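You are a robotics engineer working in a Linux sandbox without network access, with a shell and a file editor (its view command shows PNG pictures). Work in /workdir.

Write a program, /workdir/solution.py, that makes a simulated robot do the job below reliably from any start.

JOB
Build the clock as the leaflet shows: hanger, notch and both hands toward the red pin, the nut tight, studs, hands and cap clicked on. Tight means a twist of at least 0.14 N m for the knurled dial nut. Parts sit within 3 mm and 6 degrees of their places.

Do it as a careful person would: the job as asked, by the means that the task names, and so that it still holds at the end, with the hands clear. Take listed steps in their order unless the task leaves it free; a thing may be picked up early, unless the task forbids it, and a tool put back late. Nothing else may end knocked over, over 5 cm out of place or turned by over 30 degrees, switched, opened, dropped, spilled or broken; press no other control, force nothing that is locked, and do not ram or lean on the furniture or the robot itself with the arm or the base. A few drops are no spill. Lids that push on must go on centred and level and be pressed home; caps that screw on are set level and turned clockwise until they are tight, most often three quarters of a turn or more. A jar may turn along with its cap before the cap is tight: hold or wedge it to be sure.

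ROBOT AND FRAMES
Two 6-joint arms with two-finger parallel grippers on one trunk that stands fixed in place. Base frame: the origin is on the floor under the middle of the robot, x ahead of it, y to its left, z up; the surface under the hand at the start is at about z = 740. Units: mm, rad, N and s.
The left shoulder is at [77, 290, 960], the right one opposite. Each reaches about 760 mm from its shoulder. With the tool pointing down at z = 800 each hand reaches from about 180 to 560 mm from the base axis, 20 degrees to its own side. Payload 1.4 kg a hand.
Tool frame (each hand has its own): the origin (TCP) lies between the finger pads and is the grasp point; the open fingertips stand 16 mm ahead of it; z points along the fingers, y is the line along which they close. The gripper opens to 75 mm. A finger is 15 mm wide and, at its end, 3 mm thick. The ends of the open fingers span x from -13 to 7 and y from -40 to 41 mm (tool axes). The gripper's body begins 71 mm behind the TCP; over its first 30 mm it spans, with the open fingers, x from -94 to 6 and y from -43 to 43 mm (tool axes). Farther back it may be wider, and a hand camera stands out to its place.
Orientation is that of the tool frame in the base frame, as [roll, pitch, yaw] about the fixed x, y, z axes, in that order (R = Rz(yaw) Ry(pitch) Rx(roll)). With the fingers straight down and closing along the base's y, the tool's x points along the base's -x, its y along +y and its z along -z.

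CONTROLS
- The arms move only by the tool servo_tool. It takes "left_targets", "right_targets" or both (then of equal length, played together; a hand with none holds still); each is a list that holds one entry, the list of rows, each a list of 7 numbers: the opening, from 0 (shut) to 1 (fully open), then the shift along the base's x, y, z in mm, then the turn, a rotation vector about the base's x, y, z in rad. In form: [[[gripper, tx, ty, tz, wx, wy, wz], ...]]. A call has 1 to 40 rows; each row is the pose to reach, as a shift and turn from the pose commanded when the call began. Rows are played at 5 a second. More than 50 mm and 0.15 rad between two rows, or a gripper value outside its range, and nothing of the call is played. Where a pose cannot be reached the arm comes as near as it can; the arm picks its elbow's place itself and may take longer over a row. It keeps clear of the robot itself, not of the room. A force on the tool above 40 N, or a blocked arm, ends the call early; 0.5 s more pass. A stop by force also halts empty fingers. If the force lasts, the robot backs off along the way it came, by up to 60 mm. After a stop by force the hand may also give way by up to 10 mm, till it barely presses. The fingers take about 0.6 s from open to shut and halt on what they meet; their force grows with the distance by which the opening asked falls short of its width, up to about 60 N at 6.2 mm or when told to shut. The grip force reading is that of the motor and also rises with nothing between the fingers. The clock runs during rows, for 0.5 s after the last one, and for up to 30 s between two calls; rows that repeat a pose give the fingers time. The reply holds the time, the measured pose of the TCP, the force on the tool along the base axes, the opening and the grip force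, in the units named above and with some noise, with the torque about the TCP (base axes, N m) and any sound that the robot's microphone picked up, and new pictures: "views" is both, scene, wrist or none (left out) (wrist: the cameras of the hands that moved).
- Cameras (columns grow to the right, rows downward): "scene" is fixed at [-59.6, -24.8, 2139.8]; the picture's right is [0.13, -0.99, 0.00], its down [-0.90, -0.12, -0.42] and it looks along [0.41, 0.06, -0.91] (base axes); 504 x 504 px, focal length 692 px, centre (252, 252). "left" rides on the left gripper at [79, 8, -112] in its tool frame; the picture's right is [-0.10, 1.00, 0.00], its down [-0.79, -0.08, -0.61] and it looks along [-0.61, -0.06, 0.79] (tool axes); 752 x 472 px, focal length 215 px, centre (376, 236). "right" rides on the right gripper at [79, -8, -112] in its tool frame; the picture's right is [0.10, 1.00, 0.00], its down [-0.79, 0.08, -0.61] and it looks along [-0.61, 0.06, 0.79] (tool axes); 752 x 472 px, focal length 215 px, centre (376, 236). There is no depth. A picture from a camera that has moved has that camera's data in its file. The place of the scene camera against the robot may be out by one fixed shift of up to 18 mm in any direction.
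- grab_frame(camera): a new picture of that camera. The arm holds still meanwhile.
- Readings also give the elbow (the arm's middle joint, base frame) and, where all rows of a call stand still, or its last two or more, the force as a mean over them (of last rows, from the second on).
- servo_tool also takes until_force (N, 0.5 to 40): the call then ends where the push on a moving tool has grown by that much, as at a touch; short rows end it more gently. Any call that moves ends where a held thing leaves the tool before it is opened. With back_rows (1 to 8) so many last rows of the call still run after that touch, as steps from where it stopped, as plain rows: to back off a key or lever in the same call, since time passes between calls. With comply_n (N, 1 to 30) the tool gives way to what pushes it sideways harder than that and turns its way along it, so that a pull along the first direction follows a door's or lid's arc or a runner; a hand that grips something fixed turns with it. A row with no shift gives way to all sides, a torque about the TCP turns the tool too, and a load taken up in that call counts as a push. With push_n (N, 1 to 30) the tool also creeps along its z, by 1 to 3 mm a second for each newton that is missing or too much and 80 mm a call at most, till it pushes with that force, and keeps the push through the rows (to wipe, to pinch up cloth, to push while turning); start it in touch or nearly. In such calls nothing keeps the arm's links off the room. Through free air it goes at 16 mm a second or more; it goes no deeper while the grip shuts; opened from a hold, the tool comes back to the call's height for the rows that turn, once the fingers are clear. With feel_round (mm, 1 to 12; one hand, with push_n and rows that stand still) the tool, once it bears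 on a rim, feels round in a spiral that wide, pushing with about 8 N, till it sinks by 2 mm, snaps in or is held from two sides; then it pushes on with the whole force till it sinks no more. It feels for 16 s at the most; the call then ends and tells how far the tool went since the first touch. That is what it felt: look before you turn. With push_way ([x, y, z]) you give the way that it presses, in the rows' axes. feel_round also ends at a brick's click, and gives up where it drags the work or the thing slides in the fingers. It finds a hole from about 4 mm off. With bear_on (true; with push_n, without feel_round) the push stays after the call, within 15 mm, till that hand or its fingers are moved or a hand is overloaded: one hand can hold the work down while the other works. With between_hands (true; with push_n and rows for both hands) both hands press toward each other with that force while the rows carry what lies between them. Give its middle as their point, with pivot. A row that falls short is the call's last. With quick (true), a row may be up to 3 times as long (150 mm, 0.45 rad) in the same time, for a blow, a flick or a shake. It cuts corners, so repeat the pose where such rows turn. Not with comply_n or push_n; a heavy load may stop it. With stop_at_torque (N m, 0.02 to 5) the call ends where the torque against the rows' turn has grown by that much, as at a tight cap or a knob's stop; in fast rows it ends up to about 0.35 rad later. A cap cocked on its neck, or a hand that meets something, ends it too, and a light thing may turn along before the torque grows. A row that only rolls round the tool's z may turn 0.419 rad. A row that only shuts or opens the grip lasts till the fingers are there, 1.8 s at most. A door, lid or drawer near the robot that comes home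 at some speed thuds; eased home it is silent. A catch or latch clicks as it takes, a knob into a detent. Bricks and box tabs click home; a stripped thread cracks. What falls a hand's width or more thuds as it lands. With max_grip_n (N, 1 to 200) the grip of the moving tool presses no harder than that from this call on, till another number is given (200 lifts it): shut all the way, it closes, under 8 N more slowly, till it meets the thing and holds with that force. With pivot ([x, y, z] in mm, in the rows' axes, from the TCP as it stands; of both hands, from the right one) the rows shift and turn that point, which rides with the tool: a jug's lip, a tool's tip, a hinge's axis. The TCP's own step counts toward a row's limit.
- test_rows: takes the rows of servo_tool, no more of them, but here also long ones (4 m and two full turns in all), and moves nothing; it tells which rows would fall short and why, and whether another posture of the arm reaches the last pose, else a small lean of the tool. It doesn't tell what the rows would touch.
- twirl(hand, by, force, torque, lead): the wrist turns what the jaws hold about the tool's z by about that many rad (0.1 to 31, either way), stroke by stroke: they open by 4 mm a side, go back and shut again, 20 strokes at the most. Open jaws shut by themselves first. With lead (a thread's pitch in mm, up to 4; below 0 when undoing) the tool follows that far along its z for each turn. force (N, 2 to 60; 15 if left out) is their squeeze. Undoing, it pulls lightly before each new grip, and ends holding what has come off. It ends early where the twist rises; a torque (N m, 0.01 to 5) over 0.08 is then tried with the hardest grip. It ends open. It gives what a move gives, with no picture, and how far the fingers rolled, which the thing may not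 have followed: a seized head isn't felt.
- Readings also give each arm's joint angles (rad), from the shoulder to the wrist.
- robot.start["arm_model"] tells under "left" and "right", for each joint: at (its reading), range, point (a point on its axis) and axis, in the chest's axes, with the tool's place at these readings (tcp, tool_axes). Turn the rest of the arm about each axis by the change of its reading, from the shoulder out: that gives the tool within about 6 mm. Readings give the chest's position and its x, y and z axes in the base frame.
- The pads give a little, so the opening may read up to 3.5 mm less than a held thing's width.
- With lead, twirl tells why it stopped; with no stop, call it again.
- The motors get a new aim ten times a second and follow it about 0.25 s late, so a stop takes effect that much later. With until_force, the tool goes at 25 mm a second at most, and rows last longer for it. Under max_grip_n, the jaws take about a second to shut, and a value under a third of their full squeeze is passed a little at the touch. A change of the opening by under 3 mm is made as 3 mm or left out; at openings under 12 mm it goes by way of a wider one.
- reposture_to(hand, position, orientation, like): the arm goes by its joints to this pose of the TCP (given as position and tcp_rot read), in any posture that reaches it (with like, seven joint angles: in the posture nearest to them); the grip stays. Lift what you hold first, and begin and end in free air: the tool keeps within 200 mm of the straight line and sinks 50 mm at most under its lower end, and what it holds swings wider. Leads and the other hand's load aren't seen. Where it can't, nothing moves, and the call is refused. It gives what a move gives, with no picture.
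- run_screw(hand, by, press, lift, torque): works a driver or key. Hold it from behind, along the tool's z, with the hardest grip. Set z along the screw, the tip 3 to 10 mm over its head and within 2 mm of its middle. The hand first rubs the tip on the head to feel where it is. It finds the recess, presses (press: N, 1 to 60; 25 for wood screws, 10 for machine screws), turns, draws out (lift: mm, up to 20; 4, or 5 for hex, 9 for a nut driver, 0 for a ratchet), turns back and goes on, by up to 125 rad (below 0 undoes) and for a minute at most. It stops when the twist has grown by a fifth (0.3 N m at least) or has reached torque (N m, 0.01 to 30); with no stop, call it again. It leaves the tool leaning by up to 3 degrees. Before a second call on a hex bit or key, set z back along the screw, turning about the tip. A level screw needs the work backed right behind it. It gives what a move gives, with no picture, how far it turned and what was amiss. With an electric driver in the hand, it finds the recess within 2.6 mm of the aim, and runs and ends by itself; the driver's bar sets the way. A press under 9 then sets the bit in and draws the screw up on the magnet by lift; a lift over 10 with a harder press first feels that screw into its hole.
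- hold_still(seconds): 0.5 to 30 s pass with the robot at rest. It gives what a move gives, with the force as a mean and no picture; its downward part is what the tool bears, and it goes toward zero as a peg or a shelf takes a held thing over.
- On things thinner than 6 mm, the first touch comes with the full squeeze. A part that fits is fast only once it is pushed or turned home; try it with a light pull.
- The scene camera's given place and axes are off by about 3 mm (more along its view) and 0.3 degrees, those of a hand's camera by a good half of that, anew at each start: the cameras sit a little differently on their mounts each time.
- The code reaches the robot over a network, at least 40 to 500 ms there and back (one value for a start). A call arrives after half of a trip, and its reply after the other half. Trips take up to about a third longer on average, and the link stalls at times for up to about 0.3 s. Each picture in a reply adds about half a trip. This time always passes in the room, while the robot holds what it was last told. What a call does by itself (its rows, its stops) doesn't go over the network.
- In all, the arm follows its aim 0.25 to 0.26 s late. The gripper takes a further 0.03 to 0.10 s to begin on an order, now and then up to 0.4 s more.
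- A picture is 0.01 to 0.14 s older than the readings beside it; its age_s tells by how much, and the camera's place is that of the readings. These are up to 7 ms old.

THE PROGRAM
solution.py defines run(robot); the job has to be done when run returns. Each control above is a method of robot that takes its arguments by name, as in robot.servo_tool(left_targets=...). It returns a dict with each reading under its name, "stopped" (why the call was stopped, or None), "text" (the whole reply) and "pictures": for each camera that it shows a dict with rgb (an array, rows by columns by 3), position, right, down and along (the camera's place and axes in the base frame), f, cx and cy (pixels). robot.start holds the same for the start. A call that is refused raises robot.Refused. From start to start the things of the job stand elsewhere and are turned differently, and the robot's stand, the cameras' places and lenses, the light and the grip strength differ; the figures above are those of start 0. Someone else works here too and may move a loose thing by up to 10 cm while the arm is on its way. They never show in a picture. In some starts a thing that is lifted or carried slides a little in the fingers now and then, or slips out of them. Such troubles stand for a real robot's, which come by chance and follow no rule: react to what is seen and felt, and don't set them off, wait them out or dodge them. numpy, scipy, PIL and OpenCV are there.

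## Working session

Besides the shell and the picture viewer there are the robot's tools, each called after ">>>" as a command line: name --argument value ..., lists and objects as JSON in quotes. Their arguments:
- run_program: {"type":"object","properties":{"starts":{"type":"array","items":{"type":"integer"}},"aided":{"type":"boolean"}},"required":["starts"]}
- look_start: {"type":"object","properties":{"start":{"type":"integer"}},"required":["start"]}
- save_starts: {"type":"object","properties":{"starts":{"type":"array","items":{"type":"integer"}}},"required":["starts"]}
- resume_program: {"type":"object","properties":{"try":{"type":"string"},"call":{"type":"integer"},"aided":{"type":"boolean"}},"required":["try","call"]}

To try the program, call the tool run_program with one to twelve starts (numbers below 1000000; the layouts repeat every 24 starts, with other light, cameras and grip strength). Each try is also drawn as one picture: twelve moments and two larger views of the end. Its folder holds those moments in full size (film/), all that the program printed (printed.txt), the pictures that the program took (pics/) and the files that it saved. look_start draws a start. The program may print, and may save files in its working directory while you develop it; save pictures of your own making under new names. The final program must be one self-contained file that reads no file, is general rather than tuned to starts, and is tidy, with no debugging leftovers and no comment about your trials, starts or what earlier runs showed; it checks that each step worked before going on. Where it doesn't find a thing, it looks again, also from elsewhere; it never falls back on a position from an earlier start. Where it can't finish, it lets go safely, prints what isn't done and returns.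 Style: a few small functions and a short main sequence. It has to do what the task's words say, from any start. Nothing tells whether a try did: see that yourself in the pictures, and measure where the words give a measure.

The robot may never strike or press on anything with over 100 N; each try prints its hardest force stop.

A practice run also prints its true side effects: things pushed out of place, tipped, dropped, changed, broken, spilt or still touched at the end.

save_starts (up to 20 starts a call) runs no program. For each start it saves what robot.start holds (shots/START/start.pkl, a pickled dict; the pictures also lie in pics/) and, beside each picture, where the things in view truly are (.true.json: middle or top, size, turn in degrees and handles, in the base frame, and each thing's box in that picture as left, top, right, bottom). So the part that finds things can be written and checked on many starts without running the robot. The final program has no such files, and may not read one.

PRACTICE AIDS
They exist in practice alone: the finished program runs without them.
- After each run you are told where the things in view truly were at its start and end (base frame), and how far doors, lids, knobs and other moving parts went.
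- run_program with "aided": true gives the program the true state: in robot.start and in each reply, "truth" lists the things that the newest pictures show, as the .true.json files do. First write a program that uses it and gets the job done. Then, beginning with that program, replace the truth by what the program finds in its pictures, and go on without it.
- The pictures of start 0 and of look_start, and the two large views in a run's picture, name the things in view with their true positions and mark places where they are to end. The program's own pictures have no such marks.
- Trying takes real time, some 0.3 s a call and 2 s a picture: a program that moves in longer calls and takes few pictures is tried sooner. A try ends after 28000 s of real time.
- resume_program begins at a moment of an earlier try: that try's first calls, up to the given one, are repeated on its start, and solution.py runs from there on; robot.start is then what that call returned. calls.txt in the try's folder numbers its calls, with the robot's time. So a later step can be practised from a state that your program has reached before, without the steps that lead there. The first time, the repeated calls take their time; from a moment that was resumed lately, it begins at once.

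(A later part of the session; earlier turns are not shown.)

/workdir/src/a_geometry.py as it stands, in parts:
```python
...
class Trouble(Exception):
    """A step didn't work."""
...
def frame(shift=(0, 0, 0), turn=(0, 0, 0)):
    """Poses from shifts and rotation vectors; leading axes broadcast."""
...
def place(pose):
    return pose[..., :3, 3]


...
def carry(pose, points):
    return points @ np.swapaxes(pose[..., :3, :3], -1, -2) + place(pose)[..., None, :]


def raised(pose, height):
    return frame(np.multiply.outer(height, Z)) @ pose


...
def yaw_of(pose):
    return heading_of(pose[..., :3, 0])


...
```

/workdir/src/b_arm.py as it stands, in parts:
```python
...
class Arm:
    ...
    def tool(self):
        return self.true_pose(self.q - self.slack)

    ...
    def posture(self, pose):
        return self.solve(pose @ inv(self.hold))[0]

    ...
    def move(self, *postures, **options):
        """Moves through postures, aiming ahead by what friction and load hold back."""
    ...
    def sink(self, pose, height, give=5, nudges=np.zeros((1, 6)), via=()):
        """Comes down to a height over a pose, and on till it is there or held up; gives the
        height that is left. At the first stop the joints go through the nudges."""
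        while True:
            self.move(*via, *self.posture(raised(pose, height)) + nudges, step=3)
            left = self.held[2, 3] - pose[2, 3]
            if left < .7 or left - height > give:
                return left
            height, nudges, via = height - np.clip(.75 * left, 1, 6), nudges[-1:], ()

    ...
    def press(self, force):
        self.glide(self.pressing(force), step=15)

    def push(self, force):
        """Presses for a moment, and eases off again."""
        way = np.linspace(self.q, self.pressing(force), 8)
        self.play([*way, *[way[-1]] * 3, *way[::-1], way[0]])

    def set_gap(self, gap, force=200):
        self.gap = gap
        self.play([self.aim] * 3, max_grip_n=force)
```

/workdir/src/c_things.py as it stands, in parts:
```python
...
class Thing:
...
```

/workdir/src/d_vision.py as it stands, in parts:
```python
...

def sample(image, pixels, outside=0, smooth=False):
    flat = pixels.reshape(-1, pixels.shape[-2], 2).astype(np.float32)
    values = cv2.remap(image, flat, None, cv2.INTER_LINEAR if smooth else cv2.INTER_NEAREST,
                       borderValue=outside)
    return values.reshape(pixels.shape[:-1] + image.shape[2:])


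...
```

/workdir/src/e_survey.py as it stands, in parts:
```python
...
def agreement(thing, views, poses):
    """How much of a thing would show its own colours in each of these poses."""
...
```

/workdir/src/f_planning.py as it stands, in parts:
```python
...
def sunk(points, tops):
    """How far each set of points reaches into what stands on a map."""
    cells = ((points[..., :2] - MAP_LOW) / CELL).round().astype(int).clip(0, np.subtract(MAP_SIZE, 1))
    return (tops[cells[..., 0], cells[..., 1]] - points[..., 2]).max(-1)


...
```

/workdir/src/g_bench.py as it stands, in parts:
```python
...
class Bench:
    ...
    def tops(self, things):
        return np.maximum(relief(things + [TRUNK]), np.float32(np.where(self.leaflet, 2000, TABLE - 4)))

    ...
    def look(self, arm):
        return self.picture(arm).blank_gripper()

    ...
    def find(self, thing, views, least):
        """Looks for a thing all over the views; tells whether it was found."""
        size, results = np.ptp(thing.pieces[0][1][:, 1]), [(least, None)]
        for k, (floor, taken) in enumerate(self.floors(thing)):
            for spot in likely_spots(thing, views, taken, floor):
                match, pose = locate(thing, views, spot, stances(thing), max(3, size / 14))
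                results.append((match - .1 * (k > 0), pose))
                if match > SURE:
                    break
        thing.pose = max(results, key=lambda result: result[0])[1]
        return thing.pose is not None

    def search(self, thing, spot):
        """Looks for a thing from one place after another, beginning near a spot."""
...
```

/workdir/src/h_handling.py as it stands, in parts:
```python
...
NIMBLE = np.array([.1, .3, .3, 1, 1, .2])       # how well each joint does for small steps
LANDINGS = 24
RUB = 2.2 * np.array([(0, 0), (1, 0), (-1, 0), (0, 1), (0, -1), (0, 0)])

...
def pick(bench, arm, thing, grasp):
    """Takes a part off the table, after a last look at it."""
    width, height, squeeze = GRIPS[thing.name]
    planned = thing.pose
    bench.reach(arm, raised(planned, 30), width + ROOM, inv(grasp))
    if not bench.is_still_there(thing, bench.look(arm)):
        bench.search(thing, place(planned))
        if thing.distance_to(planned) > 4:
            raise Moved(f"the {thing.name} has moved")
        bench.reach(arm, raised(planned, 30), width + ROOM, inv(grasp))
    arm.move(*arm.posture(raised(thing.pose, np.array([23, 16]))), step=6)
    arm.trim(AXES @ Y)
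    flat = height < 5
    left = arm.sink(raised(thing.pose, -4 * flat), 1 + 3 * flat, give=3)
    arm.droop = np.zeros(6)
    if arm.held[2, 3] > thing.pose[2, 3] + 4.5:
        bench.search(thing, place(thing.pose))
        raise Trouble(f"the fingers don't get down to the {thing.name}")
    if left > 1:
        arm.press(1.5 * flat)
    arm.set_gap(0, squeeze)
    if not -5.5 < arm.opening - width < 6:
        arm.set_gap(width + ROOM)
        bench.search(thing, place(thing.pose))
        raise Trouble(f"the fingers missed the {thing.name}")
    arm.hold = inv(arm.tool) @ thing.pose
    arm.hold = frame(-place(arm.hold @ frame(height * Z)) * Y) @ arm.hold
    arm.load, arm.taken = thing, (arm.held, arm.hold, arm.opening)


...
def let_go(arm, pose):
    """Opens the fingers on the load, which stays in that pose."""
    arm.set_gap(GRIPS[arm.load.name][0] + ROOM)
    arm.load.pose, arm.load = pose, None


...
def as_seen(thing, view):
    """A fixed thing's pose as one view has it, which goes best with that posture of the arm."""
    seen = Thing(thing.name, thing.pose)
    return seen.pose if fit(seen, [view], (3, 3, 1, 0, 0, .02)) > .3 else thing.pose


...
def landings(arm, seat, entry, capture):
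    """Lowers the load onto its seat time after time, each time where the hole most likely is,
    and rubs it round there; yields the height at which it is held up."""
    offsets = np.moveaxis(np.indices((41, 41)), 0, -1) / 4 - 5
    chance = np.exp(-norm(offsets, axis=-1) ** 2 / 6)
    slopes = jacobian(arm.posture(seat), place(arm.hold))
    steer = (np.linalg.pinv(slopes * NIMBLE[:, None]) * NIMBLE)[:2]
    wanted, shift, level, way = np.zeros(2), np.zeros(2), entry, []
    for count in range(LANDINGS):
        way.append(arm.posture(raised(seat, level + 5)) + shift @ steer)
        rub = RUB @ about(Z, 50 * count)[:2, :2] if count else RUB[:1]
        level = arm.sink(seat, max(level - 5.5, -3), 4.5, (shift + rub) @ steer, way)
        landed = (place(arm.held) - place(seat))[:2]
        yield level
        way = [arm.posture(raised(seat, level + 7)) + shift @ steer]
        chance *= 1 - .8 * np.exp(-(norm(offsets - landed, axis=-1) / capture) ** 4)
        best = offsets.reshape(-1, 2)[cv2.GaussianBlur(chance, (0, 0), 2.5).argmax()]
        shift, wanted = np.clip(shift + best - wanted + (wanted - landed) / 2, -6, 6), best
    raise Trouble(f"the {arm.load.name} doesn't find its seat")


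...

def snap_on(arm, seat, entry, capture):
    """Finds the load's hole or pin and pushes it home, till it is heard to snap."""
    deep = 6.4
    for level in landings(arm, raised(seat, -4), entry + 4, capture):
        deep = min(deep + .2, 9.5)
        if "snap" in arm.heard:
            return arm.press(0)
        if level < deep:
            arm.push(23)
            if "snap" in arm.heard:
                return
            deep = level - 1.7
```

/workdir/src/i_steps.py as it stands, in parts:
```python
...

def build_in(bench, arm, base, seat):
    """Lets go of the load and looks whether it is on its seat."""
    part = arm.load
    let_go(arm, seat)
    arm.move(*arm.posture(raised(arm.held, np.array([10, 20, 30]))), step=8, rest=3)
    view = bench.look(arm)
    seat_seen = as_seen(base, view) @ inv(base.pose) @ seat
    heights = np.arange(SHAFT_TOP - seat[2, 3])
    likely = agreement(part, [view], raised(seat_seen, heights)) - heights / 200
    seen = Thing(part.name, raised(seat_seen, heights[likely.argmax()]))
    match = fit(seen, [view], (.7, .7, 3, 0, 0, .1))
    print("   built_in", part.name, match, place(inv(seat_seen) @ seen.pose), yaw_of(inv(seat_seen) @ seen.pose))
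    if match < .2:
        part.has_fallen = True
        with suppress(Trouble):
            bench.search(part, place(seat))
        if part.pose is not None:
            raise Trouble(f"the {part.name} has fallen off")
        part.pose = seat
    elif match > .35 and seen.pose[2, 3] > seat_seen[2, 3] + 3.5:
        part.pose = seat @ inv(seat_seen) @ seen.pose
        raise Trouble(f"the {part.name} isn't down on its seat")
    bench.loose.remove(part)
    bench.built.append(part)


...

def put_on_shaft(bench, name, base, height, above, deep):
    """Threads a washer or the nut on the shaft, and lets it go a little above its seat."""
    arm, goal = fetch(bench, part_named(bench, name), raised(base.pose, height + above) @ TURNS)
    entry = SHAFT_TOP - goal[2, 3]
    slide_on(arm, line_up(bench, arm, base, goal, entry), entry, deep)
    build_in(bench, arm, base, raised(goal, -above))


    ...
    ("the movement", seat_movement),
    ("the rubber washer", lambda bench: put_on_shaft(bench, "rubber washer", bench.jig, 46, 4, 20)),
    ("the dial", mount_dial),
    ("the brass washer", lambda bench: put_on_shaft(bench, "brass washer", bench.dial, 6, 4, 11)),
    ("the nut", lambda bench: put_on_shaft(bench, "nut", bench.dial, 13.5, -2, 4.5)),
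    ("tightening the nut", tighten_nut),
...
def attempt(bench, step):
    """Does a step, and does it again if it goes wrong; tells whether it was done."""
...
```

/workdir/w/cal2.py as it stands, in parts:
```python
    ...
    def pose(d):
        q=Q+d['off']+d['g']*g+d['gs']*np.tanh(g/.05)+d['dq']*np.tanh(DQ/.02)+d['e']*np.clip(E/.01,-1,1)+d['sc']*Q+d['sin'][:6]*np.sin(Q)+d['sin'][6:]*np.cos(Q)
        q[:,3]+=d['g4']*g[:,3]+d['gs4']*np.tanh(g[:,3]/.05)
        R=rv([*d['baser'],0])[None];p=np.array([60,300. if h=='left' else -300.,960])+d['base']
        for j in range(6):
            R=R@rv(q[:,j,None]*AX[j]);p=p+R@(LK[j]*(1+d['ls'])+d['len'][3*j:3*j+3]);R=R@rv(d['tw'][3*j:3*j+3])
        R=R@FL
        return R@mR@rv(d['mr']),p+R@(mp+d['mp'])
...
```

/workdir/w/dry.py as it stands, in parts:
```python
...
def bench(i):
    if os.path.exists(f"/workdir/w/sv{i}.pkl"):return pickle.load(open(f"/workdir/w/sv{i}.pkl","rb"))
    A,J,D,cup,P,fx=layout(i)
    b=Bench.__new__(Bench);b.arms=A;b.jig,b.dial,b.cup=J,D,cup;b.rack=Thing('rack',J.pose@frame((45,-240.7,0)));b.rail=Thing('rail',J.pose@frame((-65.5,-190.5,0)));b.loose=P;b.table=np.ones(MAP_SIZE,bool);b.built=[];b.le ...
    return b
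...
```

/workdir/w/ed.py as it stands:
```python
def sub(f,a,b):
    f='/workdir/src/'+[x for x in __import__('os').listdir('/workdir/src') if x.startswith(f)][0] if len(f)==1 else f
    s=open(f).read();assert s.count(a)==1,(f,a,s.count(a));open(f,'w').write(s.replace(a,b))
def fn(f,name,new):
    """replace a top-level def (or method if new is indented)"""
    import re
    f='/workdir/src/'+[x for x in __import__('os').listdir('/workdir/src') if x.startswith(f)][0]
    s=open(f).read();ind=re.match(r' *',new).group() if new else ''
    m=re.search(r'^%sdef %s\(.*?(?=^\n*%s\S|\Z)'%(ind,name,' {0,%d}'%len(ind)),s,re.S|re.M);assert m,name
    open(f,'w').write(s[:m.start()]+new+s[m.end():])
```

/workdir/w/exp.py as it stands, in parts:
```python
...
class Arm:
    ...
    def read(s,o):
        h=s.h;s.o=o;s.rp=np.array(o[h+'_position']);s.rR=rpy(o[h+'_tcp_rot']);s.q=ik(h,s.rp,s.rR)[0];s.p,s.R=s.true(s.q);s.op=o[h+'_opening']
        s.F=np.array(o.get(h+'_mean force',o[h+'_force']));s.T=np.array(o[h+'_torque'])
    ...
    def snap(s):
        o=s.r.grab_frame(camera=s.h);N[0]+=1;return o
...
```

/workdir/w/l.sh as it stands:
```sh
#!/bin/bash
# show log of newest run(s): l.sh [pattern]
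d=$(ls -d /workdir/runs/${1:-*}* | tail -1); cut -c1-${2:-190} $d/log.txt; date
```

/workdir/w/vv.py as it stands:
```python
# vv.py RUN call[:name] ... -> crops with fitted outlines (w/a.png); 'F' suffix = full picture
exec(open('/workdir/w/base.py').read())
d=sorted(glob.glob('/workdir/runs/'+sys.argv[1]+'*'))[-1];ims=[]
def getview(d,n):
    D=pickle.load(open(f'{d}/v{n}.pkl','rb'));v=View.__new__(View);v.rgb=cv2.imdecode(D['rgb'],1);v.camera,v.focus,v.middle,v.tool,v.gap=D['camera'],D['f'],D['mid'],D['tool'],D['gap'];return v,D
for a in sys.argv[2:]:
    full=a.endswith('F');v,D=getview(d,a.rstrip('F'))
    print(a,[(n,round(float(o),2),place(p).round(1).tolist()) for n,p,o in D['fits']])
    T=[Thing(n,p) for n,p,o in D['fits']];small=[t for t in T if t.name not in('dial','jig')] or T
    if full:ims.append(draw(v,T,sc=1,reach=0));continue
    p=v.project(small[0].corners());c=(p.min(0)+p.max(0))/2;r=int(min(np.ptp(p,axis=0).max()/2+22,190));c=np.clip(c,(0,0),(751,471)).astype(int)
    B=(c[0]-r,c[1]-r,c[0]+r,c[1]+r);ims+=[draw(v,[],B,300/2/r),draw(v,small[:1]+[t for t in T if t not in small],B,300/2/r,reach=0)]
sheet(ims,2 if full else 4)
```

```bash
cd /workdir; cat > /tmp/e5.py <<'EOF'
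exec(open('/workdir/w/ed.py').read())
sub('g','''                results.append((match - .1 * (k > 0), pose))
                if match > SURE:
                    break
''','''                if match > least and not taken[cell_at(carry(pose, thing.pieces[0][1]).mean(0))]:
                    results.append((match - .1 * (k > 0), pose))
                    if match > SURE:
                        break
''')
sub('d','''def sample(image''','''def cell_at(points):
    cells = ((points[..., :2] - MAP_LOW) / CELL).round().astype(int).clip(0, np.subtract(MAP_SIZE, 1))
    return cells[..., 0], cells[..., 1]


def sample(image''')
sub('f','''    cells = ((points[..., :2] - MAP_LOW) / CELL).round().astype(int).clip(0, np.subtract(MAP_SIZE, 1))
    return (tops[cells[..., 0], cells[..., 1]] - points[..., 2]).max(-1)''','''    return (tops[cell_at(points)] - points[..., 2]).max(-1)''')
fn('i','build_in','''def is_seated(bench, arm, part, base):
    """Backs off from a part and looks whether it is where it should be on its base."""
    arm.move(*arm.posture(raised(part.pose, np.array([12, 22, 32]))), step=8, rest=3)
    view = bench.look(arm)
    seat = as_seen(base, view) @ inv(base.pose) @ part.pose
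    heights = np.arange(SHAFT_TOP - seat[2, 3])
    likely = agreement(part, [view], raised(seat, heights)) - heights / 200
    seen = Thing(part.name, raised(seat, heights[likely.argmax()]))
    match = fit(seen, [view], (.7, .7, 3, 0, 0, .1))
    print("   built_in", part.name, match, place(inv(seat) @ seen.pose), yaw_of(inv(seat) @ seen.pose))
    return match > .3 and seen.pose[2, 3] < seat[2, 3] + 3


def build_in(bench, arm, base, seat):
    """Lets go of the load on its seat. A washer that hangs on the shaft is pushed down, and a
    part that isn't seen there is looked for, in case it has fallen off."""
    part = arm.load
    let_go(arm, seat)
    seated = is_seated(bench, arm, part, base)
    for gap in (12, 16) if part.name.endswith("washer") else ():
        if not seated:
            arm.set_gap(gap)
            arm.sink(raised(seat, 2), 12, give=3)
            seated = is_seated(bench, arm, part, base)
    if not seated:
        part.has_fallen = True
        with suppress(Trouble):
            bench.search(part, place(seat))
        if part.pose is not None and norm(place(part.pose) - place(seat)) > 8:
            raise Trouble(f"the {part.name} has fallen off")
    part.pose = seat
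    bench.loose.remove(part)
    bench.built.append(part)
''')
sub('i','''def put_on_shaft(bench, name, base, height, above, deep):''','''def put_on_shaft(bench, name, base, height, above):''')
sub('i','''entry), entry, deep)''','''entry), entry, 4.5)''')
sub('i','46, 4, 20)','46, 4)');sub('i','6, 4, 11)','6, 4)');sub('i','13.5, -2, 4.5)','13.5, -2)')
EOF
python3 /tmp/e5.py; cat > w/cfg.py <<'EOF'
until=3;resume='064_start35/ck3.pkl'
def extra(M,b,R,log):
    import numpy as np
    f=M.slide_on
    def g(arm,seat,entry,deep):
        for k,level in enumerate(M.landings(arm,M.frame((-1.5,2,0))@seat,entry,1)):
            if level<20:break
    M.slide_on=g
    M.attempt(b,M.STEPS[3][1])
EOF
```

```text
(no output)
```

>>> resume_program --try "064_start35" --call 90 --aided true

```text
start 35: the program ran to its end; ended at 322 s after 24 calls; force stops 0; side effects: none; picture: runs/065_start35/film.png
truly, at the start (base frame, mm): clock movement middle [409.0, 219.0, 769.0], turned 177.0 degrees; poured dial middle [625.0, 235.0, 795.0], turned -125.0 degrees; rubber washer middle [522.0, -140.0, 741.0], turned -173.0 degrees; brass washer middle [410.0, -115.0, 741.0], turned -169.0 degrees; knurled dial nut middle [392.0, -218.0, 744.0], turned 98.0 degrees; hour stud middle [767.0, -245.0, 747.0], turned 56.0 degrees; hour stud middle [402.0, -60.0, 747.0], turned 4.0 degrees; hour stud middle [679.0, -231.0, 747.0], turned 175.0 degrees; hour stud middle [450.0, -113.0, 747.0], turned -137.0 degrees; short hour hand middle [445.0, 122.0, 744.0], turned 94.0 degrees; long minute hand middle [350.0, 29.0, 744.0], turned 147.0 degrees; centre cap middle [444.0, -218.0, 745.0], turned -72.0 degrees
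truly, at the end (base frame, mm): clock movement middle [581.0, 1.0, 799.0], turned -90.0 degrees; poured dial middle [625.0, 235.0, 795.0], turned -125.0 degrees; rubber washer middle [569.0, 1.0, 787.0], turned -173.0 degrees; brass washer middle [410.0, -115.0, 741.0], turned -169.0 degrees; knurled dial nut middle [392.0, -218.0, 744.0], turned 98.0 degrees; hour stud middle [767.0, -245.0, 747.0], turned 56.0 degrees; hour stud middle [402.0, -60.0, 747.0], turned 4.0 degrees; hour stud middle [679.0, -231.0, 747.0], turned 175.0 degrees; hour stud middle [450.0, -113.0, 747.0], turned -137.0 degrees; short hour hand middle [445.0, 122.0, 744.0], turned 94.0 degrees; long minute hand middle [350.0, 29.0, 744.0], turned 147.0 degrees; centre cap middle [444.0, -218.0, 745.0], turned -72.0 degrees
END at step 3 of 15 calls 114 time 322.3 real 35
```

```bash
cd /workdir; w/l.sh 065 170
```

```text
91 pick right rubber washer [ 522.5 -135.2  740. ] lean 0 [ 517.7 -137.   756.9] h20 t35 r0
94   still True [ 524.1 -136.4  740. ] yaw 0.00 TRUE [522.0, -140.0, 741.0] yaw -173.0 tilt 0
97     sink r [-0.1 -0.5  4.1] F [-1.0, -1.1, 3.7]
98     press r 1.50 [ 523.8 -137.   740.3] F [1.2, 0.4, 2.6] 
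99   picked, opening 20.80 tool off [-0.3 -0.5 -0. ]
99 line_up right [564.7   2.7 806.9] h31 t35 r-0 spare 36
102   hold change [1.3 1.  1.1] 0.0 deg seat change [-0.2 -0.4 -1.2] held [570.    7.2 844.1] TRUE [572.0, 3.0, 845.0] yaw -172.0 tilt 1
106     sink r [ 1.   1.5 23.6] F [1.7, -0.7, 3.4]
109     sink r [ 0.5  0.4 13.8] F [0.1, 0.1, 3.7]
##    built_in rubber washer 0.68 [-1.1  0.6  0.6] 0.00
112   built [569.5   5.6 786. ] TRUE [569.0, 1.0, 787.0] yaw -173.0 tilt 0
## END at step 3 of 15 calls 114 time 322.30 real 35
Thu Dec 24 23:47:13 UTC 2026
```

```bash
cd /workdir; cat > w/cfg.py <<'EOF'
until=3;resume='064_start35/ck3.pkl'
def extra(M,b,R,log):
    import numpy as np
    def g(arm,seat,entry,deep):
        next(l for l in M.landings(arm,seat,entry,1) if l<30)
        arm.move(arm.posture(M.raised(seat,24)),step=4);arm.move(arm.posture(M.frame((-3,2,0))@M.raised(seat,22)),step=4);arm.move(arm.posture(M.frame((-3,2,0))@M.raised(seat,16)),step=4);log(M.place(arm.held)-M.place(seat))
    M.slide_on=g
    f=M.is_seated
    def h(*a):
        o=f(*a);log([ (t['centre'],t['tilt']) for t in R.truth if 'rubber' in t['name']]);return o
    M.is_seated=h
    M.attempt(b,M.STEPS[3][1])
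EOF
```

```text
(no output)
```

>>> resume_program --try "064_start35" --call 90 --aided true

```text
start 35: the program ran to its end; ended at 337 s after 35 calls; force stops 0; side effects: none; picture: runs/066_start35/film.png
truly, at the start (base frame, mm): clock movement middle [409.0, 219.0, 769.0], turned 177.0 degrees; poured dial middle [625.0, 235.0, 795.0], turned -125.0 degrees; rubber washer middle [522.0, -140.0, 741.0], turned -173.0 degrees; brass washer middle [410.0, -115.0, 741.0], turned -169.0 degrees; knurled dial nut middle [392.0, -218.0, 744.0], turned 98.0 degrees; hour stud middle [767.0, -245.0, 747.0], turned 56.0 degrees; hour stud middle [402.0, -60.0, 747.0], turned 4.0 degrees; hour stud middle [679.0, -231.0, 747.0], turned 175.0 degrees; hour stud middle [450.0, -113.0, 747.0], turned -137.0 degrees; short hour hand middle [445.0, 122.0, 744.0], turned 94.0 degrees; long minute hand middle [350.0, 29.0, 744.0], turned 147.0 degrees; centre cap middle [444.0, -218.0, 745.0], turned -72.0 degrees
truly, at the end (base frame, mm): clock movement middle [581.0, 1.0, 799.0], turned -90.0 degrees; poured dial middle [625.0, 235.0, 795.0], turned -125.0 degrees; rubber washer middle [570.0, 1.0, 787.0], turned -176.0 degrees; brass washer middle [410.0, -115.0, 741.0], turned -169.0 degrees; knurled dial nut middle [392.0, -218.0, 744.0], turned 98.0 degrees; hour stud middle [767.0, -245.0, 747.0], turned 56.0 degrees; hour stud middle [402.0, -60.0, 747.0], turned 4.0 degrees; hour stud middle [679.0, -231.0, 747.0], turned 175.0 degrees; hour stud middle [450.0, -113.0, 747.0], turned -137.0 degrees; short hour hand middle [445.0, 122.0, 744.0], turned 94.0 degrees; long minute hand middle [350.0, 29.0, 744.0], turned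 147.0 degrees; centre cap middle [444.0, -218.0, 745.0], turned -72.0 degrees
END at step 3 of 15 calls 125 time 336.8 real 46
```

```bash
cd /workdir; w/l.sh 066 170 | tail -n +6
```

```text
99 line_up right [563.6   2.1 807.3] h30 t35 r0 spare 37
102   hold change [-0.3 -0.5  1.8] 0.0 deg seat change [-0.  -0.1 -0.8] held [567.7   5.5 842.9] TRUE [570.0, 1.0, 844.0] yaw -173.0 tilt 7
109     sink r [-2.3 -0.3 -0. ] F [0.3, -0.2, 1.3]
[-3.1  0.8 18.1]
##    built_in rubber washer 0.20 [ 1.  -0.7 17.5] 0.00
[([570.0, 1.0, 805.0], 30)]
121     sink r [ 0.4 -1.   1.7] F [-7.2, -4.6, 3.0]
##    built_in rubber washer 0.72 [-0.9  0.8  1.2] 0.00
[([570.0, 1.0, 787.0], 0)]
123   built [569.5   5.6 786. ] TRUE [570.0, 1.0, 787.0] yaw -176.0 tilt 0
## END at step 3 of 15 calls 125 time 336.80 real 46
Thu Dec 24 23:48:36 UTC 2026
```

```bash
cd /workdir; echo "until=99;tries=2;resume='064_start35/ck3.pkl'" > w/cfg.py
```

```text
(no output)
```

>>> resume_program --try "064_start35" --call 90 --aided true

```text
start 35: the program ran to its end; ended at 1210 s after 299 calls; force stops 0; side effects: none; picture: runs/067_start35/film.png
truly, at the start (base frame, mm): clock movement middle [409.0, 219.0, 769.0], turned 177.0 degrees; poured dial middle [625.0, 235.0, 795.0], turned -125.0 degrees; rubber washer middle [522.0, -140.0, 741.0], turned -173.0 degrees; brass washer middle [410.0, -115.0, 741.0], turned -169.0 degrees; knurled dial nut middle [392.0, -218.0, 744.0], turned 98.0 degrees; hour stud middle [767.0, -245.0, 747.0], turned 56.0 degrees; hour stud middle [402.0, -60.0, 747.0], turned 4.0 degrees; hour stud middle [679.0, -231.0, 747.0], turned 175.0 degrees; hour stud middle [450.0, -113.0, 747.0], turned -137.0 degrees; short hour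 hand middle [445.0, 122.0, 744.0], turned 94.0 degrees; long minute hand middle [350.0, 29.0, 744.0], turned 147.0 degrees; centre cap middle [444.0, -218.0, 745.0], turned -72.0 degrees
truly, at the end (base frame, mm): clock movement middle [581.0, 0.0, 799.0], turned -91.0 degrees; poured dial middle [569.0, 0.0, 792.0], turned -91.0 degrees; brass washer middle [570.0, 1.0, 796.0], turned -177.0 degrees; knurled dial nut middle [570.0, 0.0, 801.0], turned 64.0 degrees; hour stud middle [767.0, -245.0, 747.0], turned 56.0 degrees; hour stud middle [570.0, 66.0, 797.0], turned 24.0 degrees; hour stud middle [678.0, -241.0, 747.0], turned -171.0 degrees; hour stud middle [635.0, 0.0, 797.0], turned -137.0 degrees; short hour hand middle [445.0, 122.0, 744.0], turned 94.0 degrees; long minute hand middle [350.0, 29.0, 744.0], turned 147.0 degrees; centre cap middle [444.0, -218.0, 745.0], turned -72.0 degrees
the fingers missed the stud
the fingers missed the stud
END at step 10 of 15 calls 389 time 1210.0 real 813
```

```bash
cd /workdir; cat > w/s.sh <<'EOF'
#!/bin/bash
# short log
d=$(ls -d /workdir/runs/${1:-*}* | tail -1); grep -v "^    [a-z ]* \[\|press\|stroke 0.0\|None snap\|can_follow True\|line_up" $d/log.txt | sed 's/  */ /g; s/ F \[.*//; s/\[ /[/g' | cut -c1-${2:-150}; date
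EOF
chmod +x w/s.sh; w/s.sh 067
```

```text
===== 3 the rubber washer call 90 time 0 real 0
91 pick right rubber washer [522.5 -135.2 740. ] lean 0 [517.7 -137. 756.9] h20 t35 r0
94 still True [524.2 -136.1 740. ] yaw 0.00 TRUE [522.0, -140.0, 741.0] yaw -173.0 tilt 0
97 sink r [-1.2 -0.7 4. ]
99 picked, opening 20.80 tool off [-1.4 -0.9 0.2]
102 hold change [0.3 0.2 1.9] -0.0 deg seat change [-0.1 0. -1. ] held [568.5 5.9 843.3] TRUE [571.0, 2.0, 844.0] yaw -175.0 tilt 4
105 sink r [0.1 1.4 26.5]
109 sink r [-2.3 -0.8 0.6]
## built_in rubber washer 0.64 [-1.1 0.6 0.7] 0.00
112 built [569.5 5.6 786. ] TRUE [569.0, 1.0, 787.0] yaw -174.0 tilt 0
===== 4 the dial call 112 time 313.10 real 36
## dial 0.54 [625.7 242.3 794.2]
## dial in hand 0.72 [1.3 -1.2 -0.9] [0.1 0.1 -0.2] off [-4.3 -1.2 64.9] [1.1 1.3 -0.3]
## dial in hand 0.69 [-0. 0.4 -0.1] [-0. -0.1 -0.1] off [-0.8 2.1 55.8] [-0.2 -0.2 0.4]
136 sink l [-0.4 -0.8 0.4]
## dial on 0.75 [-1.9 -0.7 0.7] [-0. 0.1 -0.2]
===== 5 the brass washer call 139 time 377.40 real 89
140 pick right brass washer [410.5 -110.6 740. ] lean 0 [406. -113.2 756.9] h30 t35 r0
143 still True [413.1 -109.9 740. ] yaw 0.00 TRUE [410.0, -115.0, 741.0] yaw -169.0 tilt 0
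146 sink r [-1.3 0.8 4.7]
148 picked, opening 19.80 tool off [-1.7 1. 0.7]
151 hold change [1.3 -0.3 1.4] 0.0 deg seat change [-1.6 0.6 -0.4] held [569.1 5.7 842.2] TRUE [569.0, 1.0, 843.0] yaw -176.0 tilt 3
155 sink r [0.4 2.2 15.1]
160 sink r [0.3 -0.2 -0.4]
## built_in brass washer 0.76 [1. 0.3 -0.8] 0.00
163 built [569.5 5.6 795. ] TRUE [569.0, 1.0, 796.0] yaw -176.0 tilt 0
===== 6 the nut call 163 time 441.20 real 129
164 pick right nut [393.5 -213.9 740. ] lean 0 [388.6 -215.7 758.6] h20 t35 r0
166 still True [397.8 -212.2 740. ] yaw 0.00 TRUE [392.0, -218.0, 744.0] yaw 98.0 tilt 0
168 sink r [-1.6 0.5 -0.3]
169 picked, opening 19.50 tool off [-1. 0.4 -0.3]
172 hold change [-0.1 0.2 0.9] 0.0 deg seat change [-1.6 0.2 -0.2] held [566.4 5.5 840.8] TRUE [567.0, 0.0, 846.0] yaw 107.0 tilt 0
180 sink r [0.7 1. 1.3]
## built_in nut 0.51 [-0.4 -0.6 0.5] 0.00
183 built [569.5 5.6 802.5] TRUE [569.0, 1.0, 807.0] yaw 107.0 tilt 0
===== 7 tightening the nut call 183 time 486.30 real 163
## stroke 0.11 False
 !! 276 stopped in row 20 (left hand): the torque grew by the amount asked; the commanded pose is now the measured one None 
## twist 0.18
## twist 0.18
## twist 0.33
## twist 0.45
===== 8 stud 1 call 284 time 874.00 real 546
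286 pick left stud [401.4 -55.7 740. ] lean 0 [398.7 -52.6 767. ] h-50 t30 r0
288 still True [402.1 -55.7 740. ] yaw 0.00 TRUE [402.0, -60.0, 747.0] yaw 4.0 tilt 0
290 sink l [-1.6 -0.5 0.4]
291 picked, opening 11.80 tool off [-1.4 -0.6 -0.1]
294 hold change [0.4 0.1 0.1] 0.0 deg seat change [0.1 0.5 -0. ] held [567.9 72.6 807.8] TRUE [569.0, 67.0, 815.0] yaw 25.0 tilt 1
297 sink r [1.3 1.6 13.2]
301 sink l [0.6 -0. 3.8]
302 push l 23 moved [-0.3 0. -0.1] snap
## built_in stud 0.45 [-1.2 1.6 0.4] 0.00
306 built [569.1 71.8 790. ] TRUE [570.0, 66.0, 797.0] yaw 24.0 tilt 0
===== 9 stud 2 call 306 time 927.00 real 602
308 pick right stud [449.9 -108.6 740. ] lean 0 [443.6 -112.2 765.5] h30 t45 r0
311 still True [453.6 -107. 740. ] yaw 0.00 TRUE [450.0, -113.0, 747.0] yaw -137.0 tilt 0
313 sink r [-1.7 -0.5 0.3]
314 picked, opening 12.20 tool off [-1.6 -0.5 0.4]
317 hold change [-0. -0. 0.] 0.0 deg seat change [-0.9 -0.9 -0.4] held [633.7 5.4 808.7] TRUE [634.0, 0.0, 818.0] yaw -136.0 tilt 1
320 sink l [4.2 -2.8 13.3]
323 sink r [0.5 1. 3.3]
324 push r 23 moved [-0.1 0.6 -0.5] snap
## built_in stud 0.54 [-1. -0.6 0.2] -0.00
328 built [635.7 6. 790. ] TRUE [635.0, 0.0, 797.0] yaw -137.0 tilt 0
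===== 10 stud 3 call 328 time 989.70 real 663
330 pick right stud [680.5 -224.7 740. ] lean 0 [673.3 -226. 765.5] h10 t45 r0
333 still True [680. -223.4 740. ] yaw 0.00 TRUE [679.0, -231.0, 747.0] yaw 175.0 tilt 0
335 sink r [2.1 0.4 4.2]
338 search stud [680. -223.4 740. ]
360 found [681.9 -228.6 746.9] lean 90 TRUE [682.0, -241.0, 747.0] yaw -160.0 tilt 92
## the fingers missed the stud
360 pick right stud [681.9 -228.6 746.9] lean 90 [679. -238.6 759. ] h10 t40 r0
362 still True [682. -227.5 746.9] yaw -70.65 TRUE [682.0, -241.0, 747.0] yaw -160.0 tilt 92
364 sink r [3. 0.3 4. ]
367 search stud [682. -227.5 746.9]
388 found [678.4 -228.6 746.9] lean 90 TRUE [678.0, -241.0, 747.0] yaw -171.0 tilt 92
## the fingers missed the stud
## END at step 10 of 15 calls 389 time 1210.00 real 813
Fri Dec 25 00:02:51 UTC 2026
```

```bash
cd /workdir; grep -A12 "===== 10" runs/067_start35/log.txt | cut -c1-150; grep -A3 "^362" runs/067_start35/log.txt| cut -c1-150; grep -h -B2 "picked" runs/06[0147]*/log.txt | grep sink | cut -c1-100 | awk '{$1="";print}' | tr '\n' ';'; python3 w/vv.py 067 333F 362F
```

```text
===== 10 stud 3 call 328 time 989.70 real 663
330 pick right stud [ 680.5 -224.7  740. ] lean 0 [ 673.3 -226.   765.5] h10 t45 r0
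333   still True [ 680.  -223.4  740. ] yaw 0.00 TRUE [679.0, -231.0, 747.0] yaw 175.0 tilt 0
335     sink r [2.1 0.4 4.2] F [7.3, 0.4, -0.9]
336     press r 0.00 [ 682.1 -222.9  744.1] F [1.4, 0.1, 0.5] 
338 search stud [ 680.  -223.4  740. ]
360   found [ 681.9 -228.6  746.9] lean 90 TRUE [682.0, -241.0, 747.0] yaw -160.0 tilt 92
## the fingers missed the stud
360 pick right stud [ 681.9 -228.6  746.9] lean 90 [ 679.  -238.6  759. ] h10 t40 r0
362   still True [ 682.  -227.5  746.9] yaw -70.65 TRUE [682.0, -241.0, 747.0] yaw -160.0 tilt 92
364     sink r [3.  0.3 4. ] F [0.9, 0.2, 1.1]
365     press r 0.00 [ 684.6 -227.   751.1] F [1.1, 0.0, 0.0] 
367 search stud [ 682.  -227.5  746.9]
362   still True [ 682.  -227.5  746.9] yaw -70.65 TRUE [682.0, -241.0, 747.0] yaw -160.0 tilt 92
364     sink r [3.  0.3 4. ] F [0.9, 0.2, 1.1]
365     press r 0.00 [ 684.6 -227.   751.1] F [1.1, 0.0, 0.0] 
367 search stud [ 682.  -227.5  746.9]
 sink r [-1.8 -1.8 -0.1] F [-0.3, 0.2, 0.9]; sink r [-0.4 -1.6 3.8] F [-1.5, -1.2, 6.6]; sink r [-1.4 -0.3 3.8] F [-0.4, -0.7, 5.4]; sink r [-2.4 0.2 3.9] F [-2.1, 0.0, 4.6]; sink r [-0.2 -1.9 0.5] F [0.5, -0.4, 0.8]; sink r [-2. 1.3 -0.3] F [-0.3, 0.4, 0.9]; sink l [ 0.2 1.9 -0.5] F [-1.5, 0.7, 0.6]; sink r [ 0. -0. 0.1] F [-1.5, -0.6, 1.3]; sink r [-0.5 1.2 -0.7] F [0.4, 0.6, 0.3]; sink l [-0.7 -2.3 -0.7] F [0.6, 0.2, -0.7]; sink r [-2.8 1.1 -3.3] F [-3.1, 0.2, 0.8]; sink l [-1.5 0.8 0.3] F [-0.5, 0.2, 1.5]; sink l [-1.1 2.7 -0.3] F [-0.3, 0.2, 1.4]; sink l [ 0.6 -1.8 0.8] F [-2.5, 2.3, 1.3]; sink l [-0.2 -1.7 0.2] F [-0.9, 0.3, 0.9]; sink r [-0.9 0.8 4.2] F [-2.4, -0.1, 5.0]; sink r [0. 0.1 4.5] F [-2.2, -2.4, 6.5]; sink l [ 1.2 -0.8 4.3] F [-1.4, 2.0, 2.3]; sink l [-2.8 -0.2 4.3] F [-2.1, 2.3, 8.0]; sink r [-1.2 -0.7 4. ] F [-2.8, -0.6, 4.5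]; sink r [-1.3 0.8 4.7] F [-2.5, -1.7, 5.9]; sink r [-1.6 0.5 -0.3] F [1.0, 0.7, 2.2]; sink l [-1.6 -0.5 0.4] F [-0.2, 0.7, 0.7]; sink r [-1.7 -0.5 0.3] F [-0.4, -1.1, 1.3];333F [('stud', 0.91, [680.0, -223.4, 740.0])]
362F [('stud', 0.77, [682.0, -227.5, 746.9])]
```

View /workdir/w/a.png

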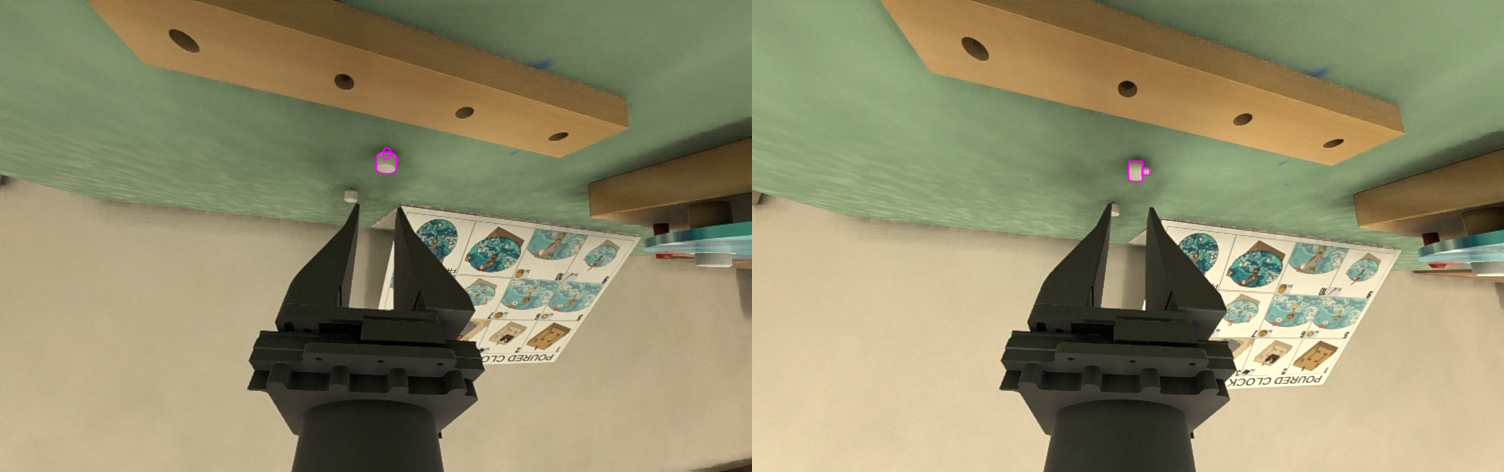

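```bash
cd /workdir; cat > /tmp/e6.py <<'EOF'
exec(open('/workdir/w/ed.py').read())
sub('b','''            if left < .7 or left - height > give:''','''            is_felt = self.reply[self.name + "_force"][2] > 2
            if left < .7 or left - height > give + 4 * (not is_felt):''')
sub('h','thing.pose[2, 3] + 4.5:','thing.pose[2, 3] + 3:')
EOF
python3 /tmp/e6.py; echo "until=99;tries=3;resume='067_start35/ck10.pkl'" > w/cfg.py
```

```text
(no output)
```

>>> resume_program --try "067_start35" --call 328 --aided true

```text
start 35: the program ran to its end; ended at 1692 s after 221 calls; force stops 0; side effects: none; picture: runs/068_start35/film.png
truly, at the start (base frame, mm): clock movement middle [409.0, 219.0, 769.0], turned 177.0 degrees; poured dial middle [625.0, 235.0, 795.0], turned -125.0 degrees; rubber washer middle [522.0, -140.0, 741.0], turned -173.0 degrees; brass washer middle [410.0, -115.0, 741.0], turned -169.0 degrees; knurled dial nut middle [392.0, -218.0, 744.0], turned 98.0 degrees; hour stud middle [767.0, -245.0, 747.0], turned 56.0 degrees; hour stud middle [402.0, -60.0, 747.0], turned 4.0 degrees; hour stud middle [679.0, -231.0, 747.0], turned 175.0 degrees; hour stud middle [450.0, -113.0, 747.0], turned -137.0 degrees; short hour hand middle [445.0, 122.0, 744.0], turned 94.0 degrees; long minute hand middle [350.0, 29.0, 744.0], turned 147.0 degrees; centre cap middle [444.0, -218.0, 745.0], turned -72.0 degrees
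truly, at the end (base frame, mm): poured dial middle [568.0, 0.0, 792.0], turned -90.0 degrees; brass washer middle [569.0, 1.0, 796.0], turned -176.0 degrees; knurled dial nut middle [569.0, 0.0, 801.0], turned 65.0 degrees; hour stud middle [569.0, -66.0, 797.0], turned 57.0 degrees; hour stud middle [569.0, 66.0, 797.0], turned 25.0 degrees; hour stud middle [503.0, 0.0, 797.0], turned -153.0 degrees; hour stud middle [635.0, 0.0, 797.0], turned -136.0 degrees; short hour hand middle [589.0, 0.0, 812.0], turned -90.0 degrees; long minute hand middle [602.0, 1.0, 820.0], turned -89.0 degrees; centre cap middle [569.0, 0.0, 830.0], turned -63.0 degrees
the cap doesn't find its seat
END at step 15 of 15 calls 549 time 1692.3 real 695
```

```bash
cd /workdir; w/s.sh 068
```

```text
===== 10 stud 3 call 328 time 0 real 0
330 pick right stud [680.5 -224.7 740. ] lean 0 [673.3 -226. 765.5] h10 t45 r0
333 still True [679.8 -222.7 740. ] yaw 0.00 TRUE [679.0, -231.0, 747.0] yaw 175.0 tilt 0
336 sink r [-1.3 -0.3 0.6]
337 picked, opening 12.20 tool off [0.6 -0.3 1.7]
340 hold change [0. -0.1 1.8] -0.0 deg seat change [-0.3 0.8 -0. ] held [501.2 5. 811.1] TRUE [502.0, 1.0, 817.0] yaw -154.0 tilt 0
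343 sink l [1.7 -1.4 13.1]
346 sink r [0.3 0.1 6.1]
347 push r 23 moved [-0.4 0.3 -0.4] snap
## built_in stud 0.59 [-0.3 -0.3 0.1] -0.00
351 built [503.3 5.2 790. ] TRUE [504.0, 1.0, 797.0] yaw -154.0 tilt 0
===== 11 stud 4 call 351 time 1052.10 real 64
353 pick right stud [768.3 -238.2 740. ] lean 0 [758.7 -242. 759.7] h46 t49 r-26
356 still True [768.5 -237.3 740. ] yaw 0.00 TRUE [767.0, -245.0, 747.0] yaw 56.0 tilt 0
359 sink r [-0.5 -2.2 -0.3]
360 picked, opening 14.40 tool off [-0.3 -2.3 -0.7]
360 put_down right [428. 42. 740.] lean 0 [419.5 33.4 758.3] h66 t49 r-26
364 sink r [3.3 3.8 6.5]
366 search stud [428. 42. 740.]
379 found [428.8 44.5 740. ] lean 0 TRUE [429.0, 40.0, 747.0] yaw 76.0 tilt 0
379 pick right stud [428.8 44.5 740. ] lean 0 [426.2 41.4 767. ] h50 t30 r0
383 still True [429.6 44.2 740. ] yaw 0.00 TRUE [429.0, 40.0, 747.0] yaw 76.0 tilt 0
386 sink r [-0.9 1. 0.1]
387 picked, opening 12.20 tool off [-0.9 0.8 -0.4]
390 hold change [0.2 0.2 -0.1] -0.0 deg seat change [-2.2 1.2 0. ] held [568.8 -61.5 810.6] TRUE [569.0, -69.0, 818.0] yaw 56.0 tilt 1
393 sink l [0.6 -1.5 13.2]
396 sink r [3.2 2.1 8. ]
398 sink r [1.3 0.9 4.1]
399 push r 23 moved [0.1 -0.1 -0.6] snap
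## built_in stud 0.57 [-1.3 -1.6 0.6] 0.00
403 built [569.9 -60.6 790. ] TRUE [569.0, -66.0, 797.0] yaw 56.0 tilt 0
===== 12 the hour hand call 403 time 1217.50 real 184
405 pick left hour hand [462.6 128.6 740. ] lean 0 [460. 127.4 760.8] h24 t25 r0
408 still True [464.2 129.2 740. ] yaw -175.96 TRUE [445.0, 122.0, 744.0] yaw 94.0 tilt 0
412 sink l [0.4 0.3 -0.1]
413 picked, opening 12.20 tool off [0.8 0.1 -0.6]
413 put_down left [334. -60. 740.] lean 0 [334.1 -57.8 760.2] h-90 t25 r-0
417 sink l [-2.9 0. 3.8]
419 pick right hour hand [331.2 -60.1 740. ] lean 0 [331.2 -65.3 760.1] h90 t35 r0
423 still True [332.9 -56.9 740. ] yaw 69.26 TRUE [338.0, -44.0, 744.0] yaw -21.0 tilt 0
427 sink r [-1. -0.3 -1.3]
428 picked, opening 11.80 tool off [-0.7 -0.2 -1.4]
431 hold change [0.5 0.2 0.7] -0.5 deg seat change [-1.5 0.7 -0.3] held [569.6 4.1 844.3] TRUE [590.0, -3.0, 849.0] yaw -92.0 tilt 1
436 sink r [1.7 -0.3 4.5]
437 push r 23 moved [0.4 -0.1 0.2] snap
## built_in hour hand 0.89 [0.9 -0.1 -0.5] -1.02
440 built [569.5 5.6 808. ] TRUE [589.0, 0.0, 812.0] yaw -92.0 tilt 0
===== 13 the minute hand call 440 time 1311.60 real 252
441 pick left minute hand [366.7 60.1 740. ] lean 0 [370. 65.4 759.6] h-122 t40 r0
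444 still False [366.7 60.1 740. ] yaw -122.08 TRUE [379.0, 82.0, 744.0] yaw 149.0 tilt 0
444 search minute hand [366.7 60.1 740. ]
447 found [394.3 114.4 740. ] lean 0 TRUE [379.0, 82.0, 744.0] yaw 149.0 tilt 0
447 pick left minute hand [394.3 114.4 740. ] lean 0 [397.5 119.8 759.6] h-121 t40 r0
450 still True [394.3 113.1 740. ] yaw -121.06 TRUE [379.0, 82.0, 744.0] yaw 149.0 tilt 0
452 sink l [-0.6 -0.7 0.7]
453 picked, opening 12.80 tool off [-0.1 -0.9 0.5]
456 hold change [0.1 0.3 -0.2] -0.5 deg seat change [-0.3 0.7 -0.2] held [568.2 6.4 840.8] TRUE [599.0, 0.0, 845.0] yaw -90.0 tilt 1
458 sink l [4.5 -3.8 15.2]
462 sink l [2. -0.2 4.1]
463 push l 23 moved [-0.3 1. -0.4] snap
## built_in minute hand 0.82 [-1.2 -0.1 0.8] 0.39
466 built [569.5 5.6 816. ] TRUE [602.0, 1.0, 820.0] yaw -90.0 tilt 0
===== 14 the cap call 466 time 1388.20 real 320
467 pick right cap [445.4 -213.6 740. ] lean 0 [440.5 -215.3 760.4] h20 t35 r0
470 still True [448.1 -213.3 740. ] yaw 0.00 TRUE [444.0, -218.0, 745.0] yaw -72.0 tilt 0
472 sink r [-1.2 1.4 0.6]
473 picked, opening 11.80 tool off [-1. 1.4 0.4]
476 hold change [0.8 0.7 0.8] -0.0 deg seat change [-1.5 0.3 -0.4] held [569.1 5.7 843. ] TRUE [569.0, 0.0, 849.0] yaw -62.0 tilt 1
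478 sink r [1.8 1.7 6.6]
480 sink r [1.6 2. 6.7]
481 push r 23 moved [-0.5 0.7 0.9] 
483 sink r [0.6 1.6 6.5]
485 sink r [0.8 -0.2 6.6]
488 sink r [-4.8 -1.5 2.8]
489 push r 23 moved [-0.2 0.7 0.8] 
490 sink r [1.2 1.5 6.9]
494 sink r [-4.4 -1.2 2.6]
495 sink r [1.8 1.9 6.8]
498 sink r [-4.5 -1.6 2.5]
499 sink r [2.1 2.4 6.9]
501 sink r [-0.1 0.8 6.5]
504 sink r [-3.6 -3.3 2.7]
505 sink r [-3.5 -2.9 2.8]
506 sink r [2.6 0.8 4.2]
509 sink r [1.6 0.2 3.7]
511 sink r [1.3 0.7 4.1]
512 sink r [-1.6 -0.9 7. ]
514 sink r [1. -0.4 6.4]
517 sink r [-3.9 -4.8 2.6]
518 push r 23 moved [3.6 1.9 6.6] 
520 sink r [-2.9 -3.6 2.4]
522 sink r [3. 0.9 4.6]
524 sink r [-4.2 -2.6 2.5]
525 sink r [2.8 1. 3.9]
527 sink r [1.1 -0.1 4. ]
## the cap doesn't find its seat
528 put_down right [447.5 -211.7 740. ] lean 0 [442.2 -213.7 760.8] h21 t35 r0
531 sink r [-0.1 -0.6 3.6]
533 pick right cap [447.8 -212.1 740. ] lean 0 [443. -213.9 760.4] h20 t35 r-0
536 still True [448.1 -212.4 740. ] yaw 0.00 TRUE [444.0, -217.0, 745.0] yaw -73.0 tilt 0
538 sink r [-1.7 0.1 0.7]
539 picked, opening 11.80 tool off [-1. -0. 0.7]
542 hold change [0.4 0.6 0.3] -0.0 deg seat change [-1.7 -0.3 -0.3] held [568.5 5.9 843.1] TRUE [568.0, 0.0, 850.0] yaw -63.0 tilt 0
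544 sink r [1.9 1.2 3.5]
545 push r 23 moved [-0.4 -0.3 -0.5] snap
## built_in cap 0.65 [-0.5 -0.5 0.5] 0.00
548 built [569.5 5.6 824.5] TRUE [569.0, 0.0, 830.0] yaw -63.0 tilt 0
## END at step 15 of 15 calls 549 time 1692.30 real 695
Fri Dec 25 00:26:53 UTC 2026
```

```bash
cd /workdir; cat > /tmp/e7.py <<'EOF'
exec(open('/workdir/w/ed.py').read())
fn('h','snap_on','''def snap_on(arm, seat, entry, capture):
    """Finds the load's hole or pin and pushes it home, till it is heard to snap."""
    in_vain = []
    for count, level in enumerate(landings(arm, raised(seat, -4), entry + 4, capture)):
        if "snap" in arm.heard:
            return arm.press(0)
        spot = place(arm.held) * (1, 1, 3)
        if level < min(6.4 + count / 5, 9.5) and all(norm(spot - other) > 2.5 for other in in_vain):
            arm.push(23)
            if "snap" in arm.heard:
                return
            in_vain.append(spot)
''')
sub('h','''        landed = (place(arm.held) - place(seat))[:2]
''','''        landed = (place(arm.held) - place(seat) - FLEX * arm.tool[:3, 2])[:2]
''')
sub('h','''LANDINGS = 24
''','''FLEX = 2                                # by which the fingers seem longer when they bear on something
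LANDINGS = 24
''')
EOF
python3 /tmp/e7.py; echo "until=99;tries=3" > w/cfg.py
```

```text
(no output)
```

>>> run_program --starts '[32]' --aided true

```text
start 32: the program ran to its end; ended at 1594 s after 570 calls; force stops 0; side effects: none; picture: runs/069_start32/film.png
truly, at the start (base frame, mm): clock movement middle [307.0, 294.0, 769.0], turned 119.0 degrees; poured dial middle [575.0, 335.0, 795.0], turned -125.0 degrees; rubber washer middle [478.0, -13.0, 741.0], turned 147.0 degrees; brass washer middle [358.0, -102.0, 741.0], turned -174.0 degrees; knurled dial nut middle [720.0, -173.0, 744.0], turned 84.0 degrees; hour stud middle [606.0, 230.0, 747.0], turned -103.0 degrees; hour stud middle [690.0, 143.0, 747.0], turned 59.0 degrees; hour stud middle [581.0, -10.0, 747.0], turned -54.0 degrees; hour stud middle [428.0, -254.0, 747.0], turned 146.0 degrees; short hour hand middle [446.0, 272.0, 744.0], turned 169.0 degrees; long minute hand middle [376.0, 522.0, 744.0], turned -29.0 degrees; centre cap middle [358.0, 131.0, 745.0], turned -179.0 degrees
truly, at the end (base frame, mm): poured dial middle [519.0, 100.0, 792.0], turned -90.0 degrees; brass washer middle [520.0, 100.0, 796.0], turned -155.0 degrees; knurled dial nut middle [520.0, 100.0, 801.0], turned 74.0 degrees; hour stud middle [520.0, 166.0, 797.0], turned -125.0 degrees; hour stud middle [585.0, 100.0, 797.0], turned 29.0 degrees; hour stud middle [453.0, 101.0, 797.0], turned -12.0 degrees; hour stud middle [519.0, 34.0, 797.0], turned 166.0 degrees; short hour hand middle [539.0, 99.0, 812.0], turned -91.0 degrees; long minute hand middle [552.0, 99.0, 820.0], turned -91.0 degrees; centre cap middle [520.0, 100.0, 830.0], turned -173.0 degrees
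the rubber washer has fallen off
END at step 15 of 15 calls 570 time 1593.9 real 1445
```

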